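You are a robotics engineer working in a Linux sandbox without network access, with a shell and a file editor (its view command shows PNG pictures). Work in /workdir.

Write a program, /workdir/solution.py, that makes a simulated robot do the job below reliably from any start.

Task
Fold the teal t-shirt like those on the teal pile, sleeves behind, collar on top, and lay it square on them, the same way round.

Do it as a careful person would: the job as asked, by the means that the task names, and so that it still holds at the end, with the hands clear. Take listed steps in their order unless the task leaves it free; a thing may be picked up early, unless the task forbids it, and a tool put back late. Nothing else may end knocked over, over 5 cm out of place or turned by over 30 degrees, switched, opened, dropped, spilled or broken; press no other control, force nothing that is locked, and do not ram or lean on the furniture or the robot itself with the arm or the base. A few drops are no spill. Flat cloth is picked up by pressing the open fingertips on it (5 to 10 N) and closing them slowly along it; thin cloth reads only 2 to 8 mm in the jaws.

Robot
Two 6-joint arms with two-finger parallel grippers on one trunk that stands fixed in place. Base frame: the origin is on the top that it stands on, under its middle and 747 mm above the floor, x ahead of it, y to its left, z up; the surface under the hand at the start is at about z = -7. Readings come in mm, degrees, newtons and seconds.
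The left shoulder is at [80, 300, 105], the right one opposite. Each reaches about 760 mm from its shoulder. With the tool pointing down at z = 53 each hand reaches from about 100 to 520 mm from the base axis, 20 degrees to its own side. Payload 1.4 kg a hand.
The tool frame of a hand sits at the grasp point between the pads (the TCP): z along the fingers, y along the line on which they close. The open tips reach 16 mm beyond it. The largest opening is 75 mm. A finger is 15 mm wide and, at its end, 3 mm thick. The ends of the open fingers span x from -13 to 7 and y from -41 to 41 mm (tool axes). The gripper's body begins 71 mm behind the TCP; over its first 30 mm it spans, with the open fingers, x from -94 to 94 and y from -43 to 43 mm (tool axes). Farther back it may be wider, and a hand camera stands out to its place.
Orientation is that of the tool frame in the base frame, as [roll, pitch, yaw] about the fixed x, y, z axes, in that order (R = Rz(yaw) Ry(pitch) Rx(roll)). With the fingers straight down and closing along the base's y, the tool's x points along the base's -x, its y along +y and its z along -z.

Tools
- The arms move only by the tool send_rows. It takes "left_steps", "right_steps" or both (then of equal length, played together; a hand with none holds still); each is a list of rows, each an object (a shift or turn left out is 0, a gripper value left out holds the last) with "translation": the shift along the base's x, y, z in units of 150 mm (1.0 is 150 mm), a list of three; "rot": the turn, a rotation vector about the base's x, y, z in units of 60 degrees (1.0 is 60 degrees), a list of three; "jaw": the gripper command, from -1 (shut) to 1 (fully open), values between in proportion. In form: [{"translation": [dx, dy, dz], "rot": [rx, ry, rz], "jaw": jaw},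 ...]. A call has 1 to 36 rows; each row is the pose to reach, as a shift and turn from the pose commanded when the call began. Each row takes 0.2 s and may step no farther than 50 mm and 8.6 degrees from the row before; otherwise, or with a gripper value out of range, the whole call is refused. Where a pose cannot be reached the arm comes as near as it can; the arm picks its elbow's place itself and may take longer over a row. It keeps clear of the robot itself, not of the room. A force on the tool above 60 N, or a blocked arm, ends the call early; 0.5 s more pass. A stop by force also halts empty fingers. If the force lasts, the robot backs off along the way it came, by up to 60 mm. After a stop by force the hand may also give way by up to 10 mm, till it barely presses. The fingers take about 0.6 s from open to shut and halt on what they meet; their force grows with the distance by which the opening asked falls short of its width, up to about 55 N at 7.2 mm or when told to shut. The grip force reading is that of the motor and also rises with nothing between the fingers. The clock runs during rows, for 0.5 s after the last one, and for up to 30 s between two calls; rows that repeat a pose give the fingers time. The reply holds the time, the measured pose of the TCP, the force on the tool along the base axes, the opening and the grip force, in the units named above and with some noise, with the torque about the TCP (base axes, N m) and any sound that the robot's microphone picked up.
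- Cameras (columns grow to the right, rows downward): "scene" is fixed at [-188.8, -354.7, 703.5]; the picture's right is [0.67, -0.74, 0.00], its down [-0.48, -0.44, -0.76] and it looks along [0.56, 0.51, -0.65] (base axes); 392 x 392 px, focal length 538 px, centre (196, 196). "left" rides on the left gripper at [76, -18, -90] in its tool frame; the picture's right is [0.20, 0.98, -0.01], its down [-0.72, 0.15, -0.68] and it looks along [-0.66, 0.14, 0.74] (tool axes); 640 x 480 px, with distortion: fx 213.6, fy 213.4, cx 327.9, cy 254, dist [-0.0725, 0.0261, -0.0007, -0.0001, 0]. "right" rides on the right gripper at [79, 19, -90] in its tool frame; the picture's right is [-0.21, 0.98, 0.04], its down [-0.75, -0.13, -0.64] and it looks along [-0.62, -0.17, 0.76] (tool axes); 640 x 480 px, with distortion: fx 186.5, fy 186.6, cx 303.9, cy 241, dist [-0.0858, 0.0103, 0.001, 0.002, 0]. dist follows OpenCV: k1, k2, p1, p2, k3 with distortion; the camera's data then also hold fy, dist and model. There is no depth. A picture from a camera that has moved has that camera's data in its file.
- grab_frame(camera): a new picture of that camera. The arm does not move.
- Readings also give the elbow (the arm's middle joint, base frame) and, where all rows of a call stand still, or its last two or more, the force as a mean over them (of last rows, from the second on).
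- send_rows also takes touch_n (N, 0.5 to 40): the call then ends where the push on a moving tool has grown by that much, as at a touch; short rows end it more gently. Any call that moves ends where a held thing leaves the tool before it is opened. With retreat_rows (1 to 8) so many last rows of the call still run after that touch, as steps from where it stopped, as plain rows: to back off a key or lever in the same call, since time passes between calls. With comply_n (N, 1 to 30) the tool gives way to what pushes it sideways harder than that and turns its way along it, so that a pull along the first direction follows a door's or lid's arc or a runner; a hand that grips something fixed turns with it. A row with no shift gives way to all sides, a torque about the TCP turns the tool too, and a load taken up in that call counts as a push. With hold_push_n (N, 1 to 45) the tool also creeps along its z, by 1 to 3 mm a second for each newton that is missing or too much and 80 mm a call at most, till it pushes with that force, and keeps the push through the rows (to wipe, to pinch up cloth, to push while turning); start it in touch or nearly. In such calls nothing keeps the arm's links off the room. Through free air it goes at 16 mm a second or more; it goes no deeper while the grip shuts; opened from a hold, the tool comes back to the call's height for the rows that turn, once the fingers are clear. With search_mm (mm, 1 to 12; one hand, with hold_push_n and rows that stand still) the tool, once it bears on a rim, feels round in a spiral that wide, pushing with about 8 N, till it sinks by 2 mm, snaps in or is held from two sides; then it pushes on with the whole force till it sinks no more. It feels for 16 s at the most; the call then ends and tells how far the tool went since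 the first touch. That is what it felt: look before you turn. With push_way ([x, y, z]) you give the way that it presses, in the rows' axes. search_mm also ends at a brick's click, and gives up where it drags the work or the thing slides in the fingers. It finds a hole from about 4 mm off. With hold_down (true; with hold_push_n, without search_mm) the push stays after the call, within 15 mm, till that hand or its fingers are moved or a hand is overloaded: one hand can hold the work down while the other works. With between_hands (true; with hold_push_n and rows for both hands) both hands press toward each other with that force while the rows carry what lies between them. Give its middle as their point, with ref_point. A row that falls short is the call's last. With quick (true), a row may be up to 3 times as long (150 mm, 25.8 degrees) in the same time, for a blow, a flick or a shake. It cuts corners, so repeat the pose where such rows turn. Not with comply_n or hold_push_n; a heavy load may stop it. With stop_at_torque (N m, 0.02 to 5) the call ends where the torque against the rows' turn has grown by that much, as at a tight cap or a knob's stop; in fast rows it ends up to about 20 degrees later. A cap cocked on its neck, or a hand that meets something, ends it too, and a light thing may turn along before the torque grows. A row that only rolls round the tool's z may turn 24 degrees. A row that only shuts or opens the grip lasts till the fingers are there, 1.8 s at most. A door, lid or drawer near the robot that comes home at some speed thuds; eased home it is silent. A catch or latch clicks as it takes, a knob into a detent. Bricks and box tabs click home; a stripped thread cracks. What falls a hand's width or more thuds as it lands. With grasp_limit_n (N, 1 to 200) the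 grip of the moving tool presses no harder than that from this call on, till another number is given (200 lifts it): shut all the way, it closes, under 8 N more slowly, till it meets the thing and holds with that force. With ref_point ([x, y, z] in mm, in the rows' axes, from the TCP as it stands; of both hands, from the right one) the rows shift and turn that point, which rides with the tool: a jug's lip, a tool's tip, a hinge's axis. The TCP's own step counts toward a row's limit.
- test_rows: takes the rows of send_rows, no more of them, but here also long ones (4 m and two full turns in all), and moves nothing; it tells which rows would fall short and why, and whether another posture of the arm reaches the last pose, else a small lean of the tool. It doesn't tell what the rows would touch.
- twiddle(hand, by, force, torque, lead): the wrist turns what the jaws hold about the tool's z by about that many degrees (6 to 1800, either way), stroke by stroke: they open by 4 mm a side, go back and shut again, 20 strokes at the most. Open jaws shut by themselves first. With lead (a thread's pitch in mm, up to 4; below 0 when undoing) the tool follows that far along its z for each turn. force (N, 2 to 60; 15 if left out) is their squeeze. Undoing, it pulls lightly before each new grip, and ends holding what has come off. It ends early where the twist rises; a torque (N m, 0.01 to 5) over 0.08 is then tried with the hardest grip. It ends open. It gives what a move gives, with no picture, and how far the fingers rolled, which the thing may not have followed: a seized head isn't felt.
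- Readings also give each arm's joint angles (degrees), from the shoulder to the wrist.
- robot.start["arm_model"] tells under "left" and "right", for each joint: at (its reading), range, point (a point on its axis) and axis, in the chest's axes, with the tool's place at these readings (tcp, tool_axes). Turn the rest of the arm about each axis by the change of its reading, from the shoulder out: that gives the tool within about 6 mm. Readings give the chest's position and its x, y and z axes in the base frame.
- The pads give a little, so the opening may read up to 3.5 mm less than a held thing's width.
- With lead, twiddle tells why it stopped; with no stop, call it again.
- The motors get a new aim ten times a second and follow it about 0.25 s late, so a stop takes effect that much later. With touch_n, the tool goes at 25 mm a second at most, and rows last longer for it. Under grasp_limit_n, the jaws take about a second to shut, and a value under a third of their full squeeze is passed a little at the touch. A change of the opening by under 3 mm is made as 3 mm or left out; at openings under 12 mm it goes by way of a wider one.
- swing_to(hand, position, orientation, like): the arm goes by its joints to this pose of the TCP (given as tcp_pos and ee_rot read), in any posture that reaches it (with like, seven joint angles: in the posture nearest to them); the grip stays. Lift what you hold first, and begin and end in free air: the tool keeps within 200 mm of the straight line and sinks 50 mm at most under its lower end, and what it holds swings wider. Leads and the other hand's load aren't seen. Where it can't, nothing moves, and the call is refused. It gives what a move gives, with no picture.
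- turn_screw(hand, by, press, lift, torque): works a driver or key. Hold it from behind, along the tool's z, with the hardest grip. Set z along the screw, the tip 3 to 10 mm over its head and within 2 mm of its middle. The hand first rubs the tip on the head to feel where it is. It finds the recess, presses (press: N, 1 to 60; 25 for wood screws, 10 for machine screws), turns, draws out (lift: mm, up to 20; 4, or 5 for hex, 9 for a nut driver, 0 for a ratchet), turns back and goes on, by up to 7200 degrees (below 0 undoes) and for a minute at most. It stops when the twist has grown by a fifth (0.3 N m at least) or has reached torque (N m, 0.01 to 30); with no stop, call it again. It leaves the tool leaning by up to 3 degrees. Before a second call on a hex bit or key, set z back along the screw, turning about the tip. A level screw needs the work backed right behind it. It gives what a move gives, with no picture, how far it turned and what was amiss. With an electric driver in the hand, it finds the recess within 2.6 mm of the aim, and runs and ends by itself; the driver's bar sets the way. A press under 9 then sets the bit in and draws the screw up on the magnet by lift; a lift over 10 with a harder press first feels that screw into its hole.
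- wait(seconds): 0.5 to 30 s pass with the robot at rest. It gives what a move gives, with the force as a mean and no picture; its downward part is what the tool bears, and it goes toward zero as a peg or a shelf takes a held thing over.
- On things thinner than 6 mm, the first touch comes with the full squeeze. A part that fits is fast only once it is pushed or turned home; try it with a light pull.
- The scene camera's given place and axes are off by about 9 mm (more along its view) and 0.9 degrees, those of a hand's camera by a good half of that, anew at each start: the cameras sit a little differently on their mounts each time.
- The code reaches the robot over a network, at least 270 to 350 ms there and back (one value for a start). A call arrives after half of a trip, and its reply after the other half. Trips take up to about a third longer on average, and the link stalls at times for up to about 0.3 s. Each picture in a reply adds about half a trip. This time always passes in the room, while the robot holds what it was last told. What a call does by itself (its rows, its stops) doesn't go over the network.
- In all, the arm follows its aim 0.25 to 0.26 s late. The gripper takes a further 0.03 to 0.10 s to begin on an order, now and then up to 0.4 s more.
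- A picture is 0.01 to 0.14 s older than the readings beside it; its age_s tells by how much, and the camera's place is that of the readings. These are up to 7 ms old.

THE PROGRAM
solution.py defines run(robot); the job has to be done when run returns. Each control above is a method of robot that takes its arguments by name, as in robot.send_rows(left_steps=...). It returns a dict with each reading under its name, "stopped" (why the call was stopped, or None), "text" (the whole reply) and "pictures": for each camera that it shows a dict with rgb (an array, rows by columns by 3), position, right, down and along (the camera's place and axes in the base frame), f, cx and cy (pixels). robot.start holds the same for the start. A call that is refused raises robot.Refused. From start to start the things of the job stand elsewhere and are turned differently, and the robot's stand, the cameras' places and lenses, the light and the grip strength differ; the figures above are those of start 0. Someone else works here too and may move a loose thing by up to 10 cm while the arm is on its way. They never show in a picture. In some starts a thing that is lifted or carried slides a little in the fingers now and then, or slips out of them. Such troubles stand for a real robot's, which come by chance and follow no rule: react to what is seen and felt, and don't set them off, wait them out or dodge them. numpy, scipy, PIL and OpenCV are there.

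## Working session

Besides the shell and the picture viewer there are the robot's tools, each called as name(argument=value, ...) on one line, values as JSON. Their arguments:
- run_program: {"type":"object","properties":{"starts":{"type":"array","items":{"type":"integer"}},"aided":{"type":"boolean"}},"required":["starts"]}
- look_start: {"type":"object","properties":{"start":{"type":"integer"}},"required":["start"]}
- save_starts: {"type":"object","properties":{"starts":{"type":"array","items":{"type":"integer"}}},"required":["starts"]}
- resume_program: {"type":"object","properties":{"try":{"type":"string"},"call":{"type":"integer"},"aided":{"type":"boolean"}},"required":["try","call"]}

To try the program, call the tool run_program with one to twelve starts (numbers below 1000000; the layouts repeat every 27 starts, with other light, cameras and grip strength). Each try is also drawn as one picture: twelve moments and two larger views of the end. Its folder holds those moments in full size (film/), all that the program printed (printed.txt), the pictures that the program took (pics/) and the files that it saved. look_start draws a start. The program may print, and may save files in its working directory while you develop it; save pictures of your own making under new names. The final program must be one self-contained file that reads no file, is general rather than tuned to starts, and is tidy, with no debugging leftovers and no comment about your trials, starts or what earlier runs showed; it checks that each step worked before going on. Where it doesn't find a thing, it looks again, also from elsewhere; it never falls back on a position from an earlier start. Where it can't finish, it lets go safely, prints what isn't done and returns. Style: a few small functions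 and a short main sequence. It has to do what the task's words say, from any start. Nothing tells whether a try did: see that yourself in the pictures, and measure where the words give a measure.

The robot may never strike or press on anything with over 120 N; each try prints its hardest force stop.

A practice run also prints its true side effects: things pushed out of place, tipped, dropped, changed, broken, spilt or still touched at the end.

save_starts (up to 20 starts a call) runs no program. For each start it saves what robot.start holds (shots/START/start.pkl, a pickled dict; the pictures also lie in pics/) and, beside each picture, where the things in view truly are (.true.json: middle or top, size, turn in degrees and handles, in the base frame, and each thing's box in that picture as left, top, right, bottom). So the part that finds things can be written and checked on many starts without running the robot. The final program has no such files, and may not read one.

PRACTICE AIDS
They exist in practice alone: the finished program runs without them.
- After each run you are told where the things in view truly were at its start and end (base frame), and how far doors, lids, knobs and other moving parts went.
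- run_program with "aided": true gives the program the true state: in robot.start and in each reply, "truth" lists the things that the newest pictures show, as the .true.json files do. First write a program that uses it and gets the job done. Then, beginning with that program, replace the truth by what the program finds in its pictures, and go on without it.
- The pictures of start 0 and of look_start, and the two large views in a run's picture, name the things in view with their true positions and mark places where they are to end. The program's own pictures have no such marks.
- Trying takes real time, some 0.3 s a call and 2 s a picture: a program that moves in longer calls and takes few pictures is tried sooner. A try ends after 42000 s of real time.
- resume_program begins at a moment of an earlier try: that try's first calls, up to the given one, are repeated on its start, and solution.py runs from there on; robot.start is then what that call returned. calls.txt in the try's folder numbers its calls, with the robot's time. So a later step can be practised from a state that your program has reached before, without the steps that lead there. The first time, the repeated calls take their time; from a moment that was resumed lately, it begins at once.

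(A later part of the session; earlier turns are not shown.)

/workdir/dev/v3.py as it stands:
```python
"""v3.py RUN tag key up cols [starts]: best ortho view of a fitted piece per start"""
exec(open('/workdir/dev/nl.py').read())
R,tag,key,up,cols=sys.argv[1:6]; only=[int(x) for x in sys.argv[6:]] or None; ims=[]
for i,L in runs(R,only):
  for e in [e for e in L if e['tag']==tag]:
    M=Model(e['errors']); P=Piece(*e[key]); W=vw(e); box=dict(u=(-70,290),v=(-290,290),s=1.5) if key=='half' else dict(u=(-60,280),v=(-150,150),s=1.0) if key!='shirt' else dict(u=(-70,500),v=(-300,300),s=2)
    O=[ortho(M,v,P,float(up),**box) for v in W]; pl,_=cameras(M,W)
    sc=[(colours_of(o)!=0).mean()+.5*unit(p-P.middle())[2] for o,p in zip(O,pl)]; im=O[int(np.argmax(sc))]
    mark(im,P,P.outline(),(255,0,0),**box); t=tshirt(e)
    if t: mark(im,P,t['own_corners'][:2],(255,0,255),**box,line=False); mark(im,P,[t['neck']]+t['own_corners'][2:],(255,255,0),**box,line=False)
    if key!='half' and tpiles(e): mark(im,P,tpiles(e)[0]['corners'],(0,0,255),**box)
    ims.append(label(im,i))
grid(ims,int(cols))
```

```bash
cd /workdir/dev && cat a2.py
```

```text
# ---------------------------------------------------------------- seeing

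HEM, BODY = 435, 167                                        # a t-shirt's length from the neck, and half its width
CUT = np.array([(0, 0), (-3, 35), (-14, 54), (-2, 69), (32, 158), (88, 253), (102, 262), (189, 204), (173, BODY),
                (HEM, BODY)])                               # half a t-shirt: mm down from the neck, mm to the side
CUT = np.vstack([CUT, CUT[:0:-1] * [1, -1]])
STENCIL = cv2.fillPoly(np.zeros((1600, 1800), np.uint8), [(2 * CUT + [450, 800]).astype(np.int32)], 1)
BEYOND = (ndimage.distance_transform_edt(1 - STENCIL) - ndimage.distance_transform_edt(STENCIL)) / 2
ARM_DOUBT = np.tile([0.5, 0.6, 0.8, 3, 2, 3, 12, 8, 5, 4, 4, 4, 0.6, 0.6, 0.6], 2)
CELL = 8
FLOOR = np.stack(np.meshgrid(np.arange(-100, 1000, CELL), np.arange(-900, 900, CELL), [0], indexing='ij'), -1)[:, :, 0]
OVERVIEWS = [[HOME, [10, -20, 85, 80, 88, -10], [-40, -20, 85, 80, 90, 0]],
             [[40, -20, 85, 80, 90, 0], [0, 15, 60, 75, 90, 0], [-80, -20, 85, 80, 90, 0]]]
CLOSE_LOOKS = [([(-80, 0), (0, 0), (80, 0)], 50), ([(40, 25), (0, -25), (-40, 25)], 180)]     # slants, turns tried
View = namedtuple('View', 'hand Q picture mount axes colours pallor rays')


class Piece(namedtuple('Piece', 'x y z angle size length width height')):
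    """A shirt on the table: its neck, its way to the hem, its scale, and the box that it is folded into."""

    def at(self, down, side, up=0):
        return np.array(self[:3]) + down * heading(self.angle) + side * heading(self.angle + 90) + up * UP

    def own(self, points):
        return (points - self[:3]) @ heading(self.angle), (points - self[:3]) @ heading(self.angle + 90)

    def middle(self):
        return self.at(self.length / 2, 0)

    def moved(self, middle, angle):
        x, y, _ = middle - self.length / 2 * heading(angle)
        return self._replace(x=x, y=y, angle=angle)

    def offset(self, other):
        """How far its middle lies from the other's, and by how much it is turned against it."""
        return np.linalg.norm(self.middle() - other.middle()), abs(wrapped(self.angle - other.angle))

    def within(self, other, mm, degrees):
        return np.less_equal(self.offset(other), (mm, degrees)).all()

    def outline(self):
        down, side = np.clip(self.size * CUT, [-50, -self.width / 2], [self.length, self.width / 2]).T
        return self.at(down[:, None], side[:, None])

    def beyond(self, points):
        """How far points lie outside the outline."""
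        down, side = self.own(points)
        cut = ndimage.map_coordinates(BEYOND, [2 * side / self.size + 800, 2 * down / self.size + 450],
                                      order=1, mode='nearest')
        hem = 2 * self.length + 0.4 * self.height - HEM * self.size
        flap = np.maximum(hem - down, abs(side) - BODY * self.size)
        return np.max([np.minimum(cut, flap), down - self.length, abs(side) - self.width / 2], 0)

    def missed(self, eyes, rays):
        """How far lines of sight pass outside the piece."""
        return np.min([self.beyond(landing(eyes, rays, self.z + part * self.height)) for part in (0.1, 0.5, 0.9)], 0)


def landing(eyes, rays, z):
    return eyes + rays * ((z - eyes[:, 2]) / np.minimum(rays[:, 2], -1e-3))[:, None]


def outlines(mask):
    found, _ = cv2.findContours(mask.astype(np.uint8), cv2.RETR_EXTERNAL, cv2.CHAIN_APPROX_NONE)
    return [outline[:, 0] for outline in found if len(outline) > 60]


def colours_of(rgb):
    """1 where a picture shows teal cloth, 0.01 where it shows something else that is light, 0 where it is dark."""
    r, g, b = cv2.split(cv2.GaussianBlur(rgb.astype(np.float32), (0, 0), 0.8))
    teal = (np.minimum(g, 1.2 * b) - r > 0.16 * (g + r + 12)) & (b < 1.6 * g)
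    return cv2.fillPoly(0.01 * (r > 95).astype(np.float32), outlines(teal), 1)


def sample(image, pixels):
    return ndimage.map_coordinates(image, [pixels[..., 1], pixels[..., 0]], np.float32, order=1)


def rim_pixels(rgb, colours):
    """Where teal borders on something light, to a fraction of a pixel."""
    teal = colours > 0.5
    pixels = np.vstack([outline[::6] for outline in outlines(teal)] + [np.zeros((1, 2))])
    slopes = np.gradient(cv2.GaussianBlur(teal.astype(np.float32), (0, 0), 2))
    out = -unit(np.stack([sample(slope, pixels) for slope in slopes[::-1]], 1) + 1e-9)
    red = sample(rgb[..., 0], pixels[:, None] + out[:, None] * np.linspace(-4, 4, 17)[:, None])
    inner, outer = red[:, :2].mean(1, keepdims=True), red[:, -2:].mean(1, keepdims=True)
    shift = np.clip((outer - red) / np.maximum(outer - inner, 1), 0, 1).sum(1, keepdims=True) / 2 - 4.25
    light = outer[:, 0] > 0.85 * sample(rgb[..., 1], pixels - 4 * out)
    return (pixels + shift * out)[light & (pixels > 4).all(1) & (pixels < np.array(teal.shape[::-1]) - 5).all(1)]


def lens(picture):
    f = picture['f']
    matrix = [[f, 0, picture['cx'] - 0.5], [0, picture.get('fy', f), picture['cy'] - 0.5], [0, 0, 1]]
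    return np.array(matrix, float), np.array(picture.get('dist', np.zeros(5)), float)


def view_of(hand, Q, picture):
    """A picture with its camera's place and axes and its rays along the teal rims, all in the tool's frame."""
    tcp, tool, _ = Model().chain(hand, Q)
    left, _, right = np.linalg.svd(np.array([picture['right'], picture['down'], picture['along']]).T)
    axes, colours = tool.T @ left @ right, colours_of(picture['rgb'])
    pixels = np.vstack([[0, 0], rim_pixels(picture['rgb'], colours)])
    flat = cv2.undistortPointsIter(pixels[:, None], *lens(picture), None, None, (3, 60, 1e-6))[1:, 0]
    rays = np.c_[flat, np.ones(len(flat))] @ axes.T
    pallor = (colours != 0) * (picture['rgb'][..., 0] + 1.0) / (picture['rgb'][..., 1] + 1.0)
    return View(hand, Q, picture, tool.T @ (picture['position'] - tcp), axes, colours, pallor, rays)


def cameras(model, views):
    """For each view, the camera's true place and the turn from the tool's frame, as given, to the base's."""
    places, turns = np.zeros((len(views), 3)), np.zeros((len(views), 3, 3))
    for hand, error in model.errors.items():
        mine = [view.hand == hand for view in views]
        tcp, tool, _ = model.chain(hand, np.array([view.Q for view in views]))
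        places[mine] = (tcp + np.einsum('nij,nj->ni', tool, [view.mount + error[9:12] for view in views]))[mine]
        turns[mine] = tool[mine] @ turned(error[12:])
    return places, turns


def sight_lines(model, views):
    places, turns = cameras(model, views)
    return (np.repeat(places, [len(view.rays) for view in views], 0),
            np.vstack([view.rays @ turn.T for view, turn in zip(views, turns)]))


def seen_at(model, views, images, points, steep=0.03):
    """What the views' images show at these points, the steepest view counting most; 0 is no vote."""
    values, weights = [], []
    for view, image, place, turn in zip(views, images, *cameras(model, views)):
        rays = unit(points - place).reshape(-1, 3)
        ahead = rays @ turn @ view.axes
        values.append(sample(image, cv2.projectPoints(ahead, np.zeros(3), np.zeros(3), *lens(view.picture))[0][:, 0]))
        weights.append((ahead[:, 2] > 0.45) * (values[-1] != 0) * abs(rays[:, 2]) ** 3)
    mean = np.sum(np.multiply(values, weights), 0) / (np.sum(weights, 0) + steep)
    return mean.reshape(points.shape[:2]).astype(np.float32)


def chest(model, views, piece, margin=0):
    """A top view of the print on a piece's chest, 4 mm a cell; what isn't seen counts as plain cloth."""
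    cells = np.mgrid[30 - margin:191 + margin:4, -72 - margin:73 + margin:4][..., None]
    seen = seen_at(model, views, [view.pallor for view in views], piece.at(*cells, 0.85 * piece.height), 1e-6)
    seen[seen == 0] = np.median(np.append(seen[seen > 0], 0))
    return cv2.GaussianBlur(seen, (0, 0), 1.5)


def likeness(model, views, piece, pattern, margin=0):
    """How well the chest shows the pattern, up to 1, for each shift within the margin."""
    return cv2.matchTemplate(chest(model, views, piece, margin), pattern, cv2.TM_CCOEFF_NORMED)


def match(model, views, piece, pattern, turns):
    """The piece where its chest shows the pattern best, within a hand's length and these turns, and how well."""
    options = []
    for turn in turns:
        guess = piece.moved(piece.middle(), wrapped(piece.angle + turn))
        _, best, _, (side, down) = cv2.minMaxLoc(likeness(model, views, guess, pattern, 120))
        options.append((best, guess.moved(guess.at(guess.length / 2 + 4 * down - 120, 4 * side - 120), guess.angle)))

    def nudged(by):
        return Piece(*(max(options)[1] + by @ np.eye(8)[[0, 1, 3, 7]]))

    def unlike(by):
        return (by[3] / 150) ** 2 - likeness(model, views, nudged(by), pattern).max()

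    result = minimize(unlike, np.zeros(4), method='Nelder-Mead',
                      options={'initial_simplex': 4 * np.eye(5, 4), 'xatol': 0.1})
    return nudged(result.x), -result.fun


def search(model, views, piece, free=True):
    """The piece where it covers most teal, with most print on its chest, and a score of about 1 if it is all seen."""
    marks = [view.colours * (0.01 + (view.pallor > 0.75)) for view in views]
    tops = [free * seen_at(model, views, images, FLOOR + (piece.z + 0.7 * piece.height) * UP)
            for images in ([view.colours for view in views], marks)]
    cells, options = FLOOR[:91, :91] - FLOOR[45, 45], []
    for angle in range(-180, 180, 5):
        guess = piece.moved(np.zeros(3), angle)
        shapes = guess.beyond(cells) < 0, np.linalg.norm(cells - guess.at(135, 0), axis=-1) < 70
        cover = sum(cv2.filter2D(top, -1, shape / shape.sum(), borderType=cv2.BORDER_CONSTANT)
                    for top, shape in zip(tops, shapes))
        options.append((cover.max(), piece.moved(FLOOR.reshape(-1, 3)[cover.argmax()], angle)))
    return max(options)[::-1]


def rims_of(model, views, piece, others=(), within=60):
    """The views with only those rays that can belong to the piece."""
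    kept = []
    for view in views:
        eyes, rays = sight_lines(model, [view])
        off = piece.missed(eyes, rays)
        near = (abs(off) < within) & (unit(rays)[:, 2] < -0.5)
        kept.append(view._replace(rays=view.rays[np.all([near] + [off < o.missed(eyes, rays) for o in others], 0)]))
    return kept


def blur(eyes, rays):
    """About how many millimetres of the table half a pixel covers."""
    return np.maximum(eyes[:, 2] / np.minimum(unit(rays)[:, 2], -1e-3) ** 2 / 500, 0.6)


def fit(model, views, piece, doubt, arm_doubt=()):
    """Fits the piece to the rims, and the arms' errors too if these are in doubt. Gives model and piece."""
    free, known = np.flatnonzero(doubt), sight_lines(model, views)
    weights = 1 / blur(*known)

    def unpack(x):
        guess = Model((x[len(free):] * arm_doubt).reshape(2, -1)) if len(arm_doubt) else model
        return guess, Piece(*(piece + x[:len(free)] @ np.diag(doubt)[free]))

    def residuals(x, noise):
        guess, shape = unpack(x)
        off = shape.missed(*(known if guess is model else sight_lines(guess, views))) * weights - 1
        return np.r_[0.25 * noise * np.sign(off) * np.sqrt(np.log1p((off / noise) ** 2)), x]

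    x = np.zeros(len(free) + len(arm_doubt))
    for noise in (20, 6, 2):
        x = least_squares(residuals, x, args=(noise,), max_nfev=15).x
    return unpack(x)


def glance(arms):
    return [view_of(hand, arms.angles(), arms.robot.grab_frame(camera=hand)['pictures'][hand]) for hand in HANDS]


def look(arms, postures):
    """Both hands' views from each of the postures."""
    views = []
    arms.jaws = dict.fromkeys(HANDS, 75)
    for Q in postures:
        arms.travel(Q)
        arms.settle(2)
        views += glance(arms)
    return views


def viewpoints(model, targets, slants):
    """Postures in which the hands point at their targets from well above, with these rolls and leans."""
    for roll, lean in slants:
        goals = {hand: Goal(target, heading(bearing(target - foot(hand)) + SIDE[hand] * (90 + roll), lean), ahead=240)
                 for hand, target in targets.items()}
        yield model.posture(goals, first_guess(goals, [roll, roll]), 60)[0]


def spot_things(model, views, z):
    """Roughly where the open shirt and the pile lie, or None if one of them isn't seen."""
    shirt, seen = search(model, views, Piece(0, 0, z, 0, 1, HEM, 600, 2))
    pile, also_seen = search(model, views, Piece(0, 0, z, 0, 1, 212, 184, 36), shirt.beyond(FLOOR) > 10)
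    return (shirt, pile) if seen > 0.7 and also_seen > 0.38 else None


def survey(arms):
    """Finds the open shirt and the pile, and from the shirt's outline the errors of the arms' readings."""
    views = []
    for postures in OVERVIEWS:
        views += look(arms, np.tile(postures, 2))
        if things := spot_things(Model(), views, 0):
            break
    else:
        raise Trouble('the open t-shirt and the pile were not found')
    shirt, pile = things
    ends = sorted([pile.middle(), shirt.middle()], key=lambda place: -place[1])
    views += look(arms, viewpoints(Model(), dict(zip(HANDS, ends)), [(90, 0), (0, 25), (0, -25), (-90, 0)]))
    sides = {hand: shirt.at(shirt.length / 2, SIDE[hand] * 150) for hand in HANDS}
    views += look(arms, viewpoints(Model(), sides, [(-90, 0), (0, 30), (90, 0)]))
    for within in (70, 20):
        arms.model, shirt = fit(arms.model, rims_of(arms.model, views, shirt, [pile], within),
                                shirt._replace(z=0, size=1, length=500), Piece(50, 50, 10, 10, 0.01, 0, 0, 0), ARM_DOUBT)
    shirt = shirt._replace(length=HEM * shirt.size)
    pile = (spot_things(arms.model, views, shirt.z) or things)[1]._replace(z=shirt.z, size=shirt.size)
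    pattern = chest(arms.model, views, shirt)
    pile, sure = match(arms.model, views, pile, pattern, range(0, 360, 10))
    return shirt, pile if sure > 0.8 else find_again(arms, pattern, pile), pattern


def find_again(arms, pattern, *guesses):
    """Looks for a piece where it is thought to lie, from more sides if need be; gives it as it does lie."""
    views = []
    for (slants, turn), piece in product(CLOSE_LOOKS, guesses):
        hands = [hand for hand in HANDS if SIDE[hand] * piece.middle()[1] > -230]
        targets = {hand: piece.middle() + [0, 85 * SIDE[hand] * (len(hands) - 1), 0] for hand in hands}
        views += look(arms, viewpoints(arms.model, targets, slants))
        found, sure = match(arms.model, views, piece, pattern, range(-turn, turn + 1, 10))
        if sure > 0.72:
            return found
    raise Trouble('a t-shirt that should lie smooth, with its print on top, was not found')
```

```bash
cd /workdir/dev && cat a3.py
```

```text
# ---------------------------------------------------------------- the ways of the hands
# A way is a list of legs, a leg a list of stations, and a station holds a goal for each hand that takes part.

PINCH = 48                                                  # cloth gathered by the fingers for the side fold


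def by_waist(shirt, down, up, taut=8):
    """Goals for hands that hold the shirt's two sides, so far down from its neck and up from the table."""
    return {hand: Goal(shirt.at(down, side * (140 * shirt.size + taut), up), heading(shirt.angle), 0.2 * side)
            for hand, side in SIDE.items()}


def by_ridge(piece, side, out, up, lean=0, stagger=0, trail=0):
    """Goals for hands that hold both ends of a side fold, so far out from the piece's middle line and up."""
    collar_end, fold_end = (39, 1.02 * up, lean + stagger, -0.3), (piece.length - 22, up, lean - stagger, 0.22)
    return {hand: Goal(piece.at(down, side * out, height), heading(piece.angle - side * 90, slope), side * tilt, trail)
            for hand, (down, height, slope, tilt) in zip(HANDS, (fold_end, collar_end)[::side])}


def tilted(*legs):
    """The way with each hand tilted away from its arm's foot all along, if it has to reach far at the start."""
    tilts = {}
    for hand, (place, line, tilt, *_) in legs[0][0].items():
        out = place - foot(hand)
        tilts[hand] = np.interp(np.hypot(*out[:2]), (470, 640), (tilt, 0.72 * np.sign(np.cross(line, UP) @ out)))
    return [[{hand: goals[hand]._replace(tilt=tilts[hand]) for hand in HANDS} for goals in leg] for leg in legs]


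def halving(shirt, half):
    """The way of the half fold: pinch the waist, lift, drape with the hem half underneath, leave."""
    fold = half.length - 3
    lift = [by_waist(shirt, fold - 5, 35, 4), by_waist(shirt, fold - 60, 250), by_waist(half, fold - 250, 250)]
    drape = [(-242, 205), (-166, 160), (-90, 100), (-48, 50), (-22, 16), (-17, 9, 4)]
    leave = [(10, 22, 4), (14, 110, 4)]
    return tilted([by_waist(shirt, fold, 0, 0)], lift,
                  *[[by_waist(half, fold + down, *rest) for down, *rest in leg] for leg in (drape, leave)])


def laying(half, pile, side):
    """The way of the side folds: pinch one, lift, trail the other flap over the pile, come back across it, leave."""
    top = Piece(*pile.at(0, 3 + 10 * side, pile.height), *pile[3:])._replace(length=half.length)
    ridge, stagger = pile.width / 2 - 3, 10 * (side > 0)
    hang, end = ridge - PINCH / 2 - 3 + BODY * half.size, ridge - 15
    lift = [by_ridge(half, side, ridge - 3, 35), by_ridge(half, side, 20, 170, 15, stagger),
            by_ridge(top, side, 70, 310, 45, stagger)]
    legs = [[(-17, hang + 12, 50, 0, 38)], [(-ridge - 70, hang - 90, 50)], [(-40, 100, 45), (end - 42, 52, 35)],
            [(end - 12, 28, 35), (end, 15, 35)], [(end + 32, 32, 35), (end + 45, 95, 35)]]
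    return tilted([by_ridge(half, side, ridge, 0)], lift, *[[by_ridge(top, side, *at) for at in leg] for leg in legs])


def drawing(pile, near, across):
    """The way of the left hand that slides the pile by its top; the cloth lags behind the fingers."""
    shift, turn = near.middle() - pile.middle(), 1.1 * (near.angle - pile.angle)
    start, shift = pile.middle() + pile.height * UP, shift + 18 * heading(bearing(shift))
    legs = [[{'left': Goal(start + part * shift, heading(pile.angle + part * turn + across))}]
            for part in np.linspace(0, 1, 5)]
    return legs + [[lifted(legs[-1][0], 80)]]


def pushing(stack, home):
    """The way of the left hand that pushes the pile's lowest shirt along an arc, by a corner if the arc is tight."""
    distance, turn = stack.offset(home)[0], wrapped(home.angle - stack.angle)
    chord = np.clip(abs(turn) / 0.8, distance + 3, distance + 20)
    turn = np.clip(turn, -0.8 * chord, 0.8 * chord)
    course = bearing(home.middle() - stack.middle()) - 0.57 * turn
    behind = course + 180 + 30 * turn / chord
    if abs(turn) > 0.4 * chord:
        behind += 45 - (behind - stack.angle) % 90

    def station(part, clear, up=0):
        tips = []
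        for way in (behind - 19, behind + 19):
            radius = np.linalg.norm(2 * heading(way - stack.angle)[:2] / [stack.length, stack.width], 6) ** -1
            tips.append((radius + clear) * heading(way + 0.95 * part * turn))
        gone = chord * part * np.sinc(part * turn / 360) / np.sinc(turn / 360) * heading(course + part * turn / 2)
        return {'left': Goal(stack.middle() + gone + np.mean(tips, 0) + (8 + up) * UP, unit(tips[0] - tips[1]), 0.25)}

    arc = [station(part, -12) for part in np.linspace(0, 1, 7)]
    return [[station(0, 35)], arc[:1], arc[1:4], arc[4:], [station(1, 30), station(1, 40, 110)]]


def milestones(way):
    return [lifted(way[0][0], 95)] + 2 * way[0] + [leg[-1] for leg in way[1:-1]]


def effort(model, way):
    return model.best_posture(milestones(way))[1]


# ---------------------------------------------------------------- choosing where to work

def on_table(piece, shirt, pile):
    """Whether a piece stays on the part of the table that the shirt and the pile were seen to lie on."""
    beside = [shirt.at(*spot) for spot in product((50, 400), (-400, 400))]
    table = cv2.convexHull(np.vstack([shirt.outline(), pile.outline(), beside])[:, :2].astype(np.float32))
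    return min(cv2.pointPolygonTest(table, point[:2].tolist(), True) for point in piece.outline()) > -25


def half_places(shirt, pile, near, side):
    """For each of several turns, the free place for the half-folded shirt that is most easily reached."""
    def strain(half):
        stations = [by_waist(half, half.length - back, 0) for back in (0, 250)] + 2 * [by_ridge(half, side, 90, 0)]
        return sum((np.linalg.norm(goals[hand].place - foot(hand)) - 400) ** 4 for goals in stations for hand in HANDS)

    def free(half):
        swept = half.at(*np.mgrid[-45:101:70, -240:241:40].reshape(2, -1, 1))
        gaps = (min(other.beyond(half.outline()).min(), half.beyond(other.outline()).min()) for other in (pile, near))
        return (apart(swept, STAND[:, :3]) - STAND[:, 3]).min() > 20 and min(gaps) > 0 and on_table(half, shirt, pile)

    shape = shirt._replace(length=pile.length + 3, height=10)
    for turn in range(0, 57, 14):
        places = [shape.moved([x, y, 0], side * turn) for x, y in product(range(300, 500, 15), range(-300, 0, 15))]
        yield from islice(filter(free, sorted(places, key=strain)), 1)


def plan(model, shirt, pile):
    """Where to lay the half-folded shirt, where both hands can reach the pile, and which side they take."""
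    side, angle = (1, max(pile.angle, 80)) if pile.angle > -30 else (-1, min(pile.angle, -50))
    options = []
    for near in [pile.moved([x, y, 0], angle) for y, x in product((180, 140), (420, 395, 370))] + [pile]:
        if on_table(near, shirt, pile) and min(options, default=[np.inf])[0] > 150:
            options += [(effort(model.minding(pile), halving(shirt, half)) + (half.angle - shirt.angle) ** 2 / 50
                         + effort(model.minding(near), laying(half, near, side)), half, near, side)
                        for half in half_places(shirt, pile, near, side)]
    if not options:
        raise Trouble('there is no room to fold the t-shirt')
    return min(options)[1:]


# ---------------------------------------------------------------- handling cloth

def approach(arms, piece, pattern, way_for, opening):
    """Hovers at the start of the way for a piece, which is found anew if it has moved. Gives the way and the piece."""
    shift = np.inf
    for _ in range(4):
        way, arms.jaws = way_for(piece), dict.fromkeys(HANDS, opening)
        arms.travel(arms.model.best_posture(milestones(way))[0])
        arms.settle()
        if shift < 12 or likeness(arms.model, glance(arms), piece, pattern).max() > 0.6:
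            return way, piece
        found = find_again(arms, pattern, piece)
        piece, shift = found._replace(height=piece.height), found.offset(piece)[0]
    raise Trouble('the t-shirts keep being moved')


def lower(arms, goals, newtons):
    """Sets the fingertips down gently and presses."""
    for height, pace in ((35, 20), (16, 8)):
        arms.follow([lifted(goals, height)], pace)
        arms.settle()
    arms.follow([lifted(goals, 3)], 6)
    for part in (0.25, 0.5, 0.75, 1):
        arms.press(goals, part * newtons)


def pinch(arms, goals, newtons, least):
    """Closes the fingertips slowly along the cloth; a hand that got too little spreads it and tries again."""
    hands, opening = HANDS, arms.jaws['left']
    lower(arms, goals, newtons)
    for more in (0, 2, 4):
        for jog, gap in enumerate(np.r_[np.linspace(opening, 13, opening // 8), 0]):
            arms.push.update(dict.fromkeys(hands, newtons + more + 0.5 * (1 - jog % 2)))
            arms.grip(hands, gap)
        arms.go(2)
        hands = [hand for hand, gap in zip(HANDS, least) if arms.gap(hand) < gap - more / 4]
        if not hands:
            return arms.ease()
    raise Trouble('the fingers did not get hold of the cloth')


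def carry(arms, way, pace):
    """Takes the pinched cloth along the way, feeling that it is still held, and lets it go at the end."""
    for count, leg in enumerate(way[1:-1]):
        if min(map(arms.gap, HANDS)) < 0.9:
            raise Trouble('the t-shirt slipped out of the fingers')
        arms.follow(leg, pace if count else 22, way[count][-1])
        arms.settle(1 if count else 3)
    arms.grip(HANDS, 27)
    arms.follow(way[-1])
    arms.go()


def pat(arms, stack, side):
    """Presses the side folds flat with the left hand."""
    spots = [{'left': Goal(stack.at(down, side * out, stack.height), heading(stack.angle))}
             for out, down in product((-42, -72, 38, 70), (168, 66))]
    arms.jaws['left'] = 52
    arms.travel(arms.model.best_posture([lifted(spots[0], 75)] + spots[::3])[0])
    for goals in spots:
        arms.follow([lifted(goals, 55)])
        arms.follow([lifted(goals, -12)], 14)
        arms.press(goals, 9)
        arms.go(1)
        arms.ease()
        arms.follow([lifted(goals, 55)])


def let_go(arms):
    """Sets down what the hands hold, opens them and takes them out of the way."""
    arms.ease()
    with suppress(Trouble, arms.robot.Refused):
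        if min(arms.jaws.values()) == 0:
            goals = {hand: arms.model.goal(hand, arms.aim) for hand in HANDS}
            goals = lifted(goals, min(80 - goals['left'].place[2], 0))
            arms.follow([goals], 12)
            arms.grip(HANDS, 40)
            arms.follow([lifted(goals, 90)])
        arms.travel(np.tile(HOME, 2))
        arms.go()


# ---------------------------------------------------------------- the job

def fold_in_half(arms, shirt, half, pattern):
    """Folds the hem half under the chest. Gives the shirt as it then lies."""
    way, _ = approach(arms, shirt, pattern, lambda piece: halving(piece, half), 40)
    pinch(arms, way[0][0], 5, (2.3, 2.3))
    carry(arms, way, 20)
    return find_again(arms, pattern, half)


def draw_pile(arms, pile, near, pattern):
    """Slides the pile to where both hands reach it. Gives it as it then lies and as it lay."""
    def best_way(piece):
        return min((drawing(piece, near, across) for across in (0, 90)), key=lambda way: effort(arms.model, way))

    places = []
    while not pile.within(near, 35, 18):
        if len(places) == 3:
            raise Trouble('the pile could not be brought within reach')
        way, pile = approach(arms, pile, pattern, best_way, 75)
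        places.append(pile)
        lower(arms, way[0][0], 7 + 3 * len(places))
        arms.go(2)
        arms.follow(sum(way[1:-1], []), 14)
        arms.go(1)
        arms.ease()
        arms.follow(way[-1])
        pile = find_again(arms, pattern, near, pile)._replace(height=near.height)
    return pile, (places + [pile])[0]


def fold_onto_pile(arms, half, pile, side, pattern):
    """Lays the half-folded shirt on the pile with both sides and sleeves underneath. Gives it as it then lies."""
    arms.model = arms.model.minding(pile)
    way, half = approach(arms, half, pattern, lambda piece: laying(piece, pile, side), PINCH)
    pinch(arms, way[0][0], 10, (3, 3.9)[::side])
    carry(arms, way, 15)
    stack = pile._replace(height=pile.height + 16, length=half.length)
    pat(arms, stack, side)
    return find_again(arms, pattern, stack)


def push_back(arms, stack, pile, home, pattern):
    """Pushes the pile, with the new shirt as it lies on it, back to its place."""
    arms.model = Model(arms.model.errors.values())
    home = stack.moved(home.at(*pile.own(stack.middle())), stack.angle + home.angle - pile.angle)
    for _ in range(4):
        if not stack.within(home, 25, 16):
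            way = pushing(stack, home)
            arms.travel(arms.model.best_posture(milestones(way))[0])
            lower(arms, way[0][0], 0)
            arms.follow(sum(way[1:-1], []), 12)
            arms.follow(way[-1])
            stack = find_again(arms, pattern, home, stack)
    if not stack.within(home, 45, 28):
        raise Trouble('the pile would not go back to its place')


def run(robot):
    arms, undone = Arms(robot), 'folding the t-shirt and laying it on the pile'
    try:
        shirt, pile, pattern = survey(arms)
        half, near, side = plan(arms.model, shirt, pile)
        arms.model = arms.model.minding(pile)
        half = fold_in_half(arms, shirt, half, pattern)
        undone = 'folding the sides, laying the t-shirt on the pile and leaving the pile in its place'
        pile, home = draw_pile(arms, pile, near, pattern)
        stack = fold_onto_pile(arms, half, pile, side, pattern)
        undone = 'putting the pile back in its place'
        push_back(arms, stack, pile, home, pattern)
        undone = 'laying the t-shirt square on the pile'
        if not stack.within(pile, 25, 12):
            raise Trouble('it lies {:.0f} mm and {:.0f} degrees off'.format(*stack.offset(pile)))
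    except (Trouble, robot.Refused) as trouble:
        print(f'Not done: {undone}; {trouble}.')
    finally:
        let_go(arms)
```

```bash
cd /workdir/dev && export OMP_NUM_THREADS=1 && python3 t38.py 28; python3 v3.py 28 half half 8 3; cat t38.py; cat t44.py
```

```text
28 1890 s+1 collar 6.3>4.6 fold 7.1>6.3                        hem u (14,9) v (-157,166) | hang (11,93,122) (13,83,294) | loose (22,-8,38) (8,23,42)
28 1892 s+1 collar 5.6>5.0 fold 5.3>4.7                        hem u (14,36) v (-167,142) | hang (23,105,106) (37,88,296) | loose (49,8,32) (27,30,38)
28 1893 s+1 collar 4.0>3.6 fold 4.8>4.4                        hem u (12,13) v (-152,151) | hang (51,130,111) (15,101,289) | loose (55,12,33) (12,21,40)
28 1894 s+1 collar 5.3>5.0 fold 6.2>5.6                        hem u (13,11) v (-158,167) | hang (35,109,112) (23,95,285) | loose (33,-5,41) (6,24,42)
28 1896 s+1 collar 3.8>5.1>4.6 fold 3.2>3.2>3.0                hem u (10,19) v (-173,134) | hang (-9,85,121) (2,81,304) | loose (20,2,34) (-8,25,33)
28 1897 s+1 collar 5.2>4.6 fold 6.7>6.1                        hem u (15,16) v (-162,162) | hang (54,106,120) (22,81,294) | loose (50,-18,31) (13,15,37)
28 1899 s+1 collar 4.4>4.0 fold 6.2>5.2                        hem u (23,26) v (-166,159) | hang (19,91,112) (26,87,289) | loose (31,7,35) (23,26,39)
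28 1901 s+1 collar 6.7>5.2 fold 5.2>4.8                        hem u (-13,1) v (-158,164) | hang (-7,88,125) (19,90,277) | loose (15,-11,36) (-0,5,38)
28 1904 s+1 collar 7.8>7.1 fold 4.8>3.7                        hem u (3,52) v (-175,99) | hang (-25,94,129) (58,77,350) | loose (-18,-5,34) (46,73,52)
28 1905 s+1 collar 5.1>4.3 fold 5.7>5.4                        hem u (2,44) v (-167,116) | hang (1,95,111) (2,96,304) | loose (55,12,33) (2,25,38)
28 1910 s+1 collar 6.2>4.7 fold 6.2>5.1                        hem u (14,1) v (-180,142) | hang (-2,83,103) (1,77,306) | loose (33,9,38) (-8,23,41)
28 1912 s+1 collar 7.1>6.5 fold 5.1>4.1                        hem u (10,50) v (-164,110) | hang (17,91,110) (70,64,323) | loose (10,-83,29) (55,60,45)
exec(open('/workdir/dev/nl.py').read())
for R in sys.argv[1:]:
  for i,L in runs(R):
    p=entry(L,'plan'); n=entry(L,'near')
    if not n: continue
    side=p['side'][0]; N=Piece(*n['near']); H=Piece(*entry(L,'half')['half'])
    txt=[l for l in open(glob.glob(f'/workdir/runs/{int(R):03d}_start{i}')[0]+'/log.txt') if l[:4] in('shut','hang')][1:]
    g=[[l.split()[11],l.split()[20]][::-int(side)] for l in txt]
    s=f"{R} {i} s{side:+.0f} collar {'>'.join(x[0] for x in g)} fold {'>'.join(x[1] for x in g)}".ljust(62)
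    t=tshirt(entry(L,'half'))
    if t: c=np.array(t['own_corners'][:2]); s+=' hem u '+I(H.own(c)[0])+' v '+I(H.own(c)[1])
    for tag in ('hang','loose'):
        e=entry(L,tag); t=e and tshirt(e)
        if t:
            c=np.array(t['own_corners'][:2]); u,v=N.own(c); s+=f' | {tag} '+' '.join(I(x) for x in np.c_[u,v*side,c[:,2]-N.z][::int(side)])
    print(s)
"""final geometry in the pile's frame: u, and v (+ = near side); corners: collar-near, collar-far, fold-far, fold-near"""
exec(open('/workdir/dev/nl.py').read())
for i,L in runs(sys.argv[1],[int(x) for x in sys.argv[2:]] or None):
    n=[e for e in L if e['tag']=='near']; e=entry(L,'end')
    if not e or not tshirt(e): continue
    N=Piece(*n[-1]['near']); s=entry(L,'plan')['side'][0]; f=lambda p:np.c_[N.own(np.array(p,float).reshape(-1,3))]*[1,s]; t=tshirt(e); K=Piece(*e['stack']); l=tshirt(entry(L,'loose'))
    def cs(t):
        c=f(t['corners']); return ''.join(I(c[(c@d).argmax()]) for d in ((-1,1),(-1,-1),(1,-1),(1,1))).ljust(38)
    var=open(glob.glob(f'/workdir/runs/{int(sys.argv[1]):03d}_start{i}')[0]+'/log.txt').readline().split(' ',2)[2].strip().translate(str.maketrans('','',"{}': "))[:12]
    print(i,var.ljust(12),f"{e['sure'][0]:.0f} print",I(f(K.middle())),f"{s*(K.angle-N.angle):.0f}deg neck",I(f(t['neck'])),'ctr',I(f(l['centre'])),I(f(t['centre'])),cs(t),f"top {l['top_z']-N.z:.0f}>{t['top_z']-N.z:.0f} z {t['centre'][2]-N.z:.0f} open {t['lies_open']}",'pile',*[I(f(x['centre'])) for x in tpiles(e)[:1]],'hems',''.join(I(x) for x in f(t['own_corners'])))
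```

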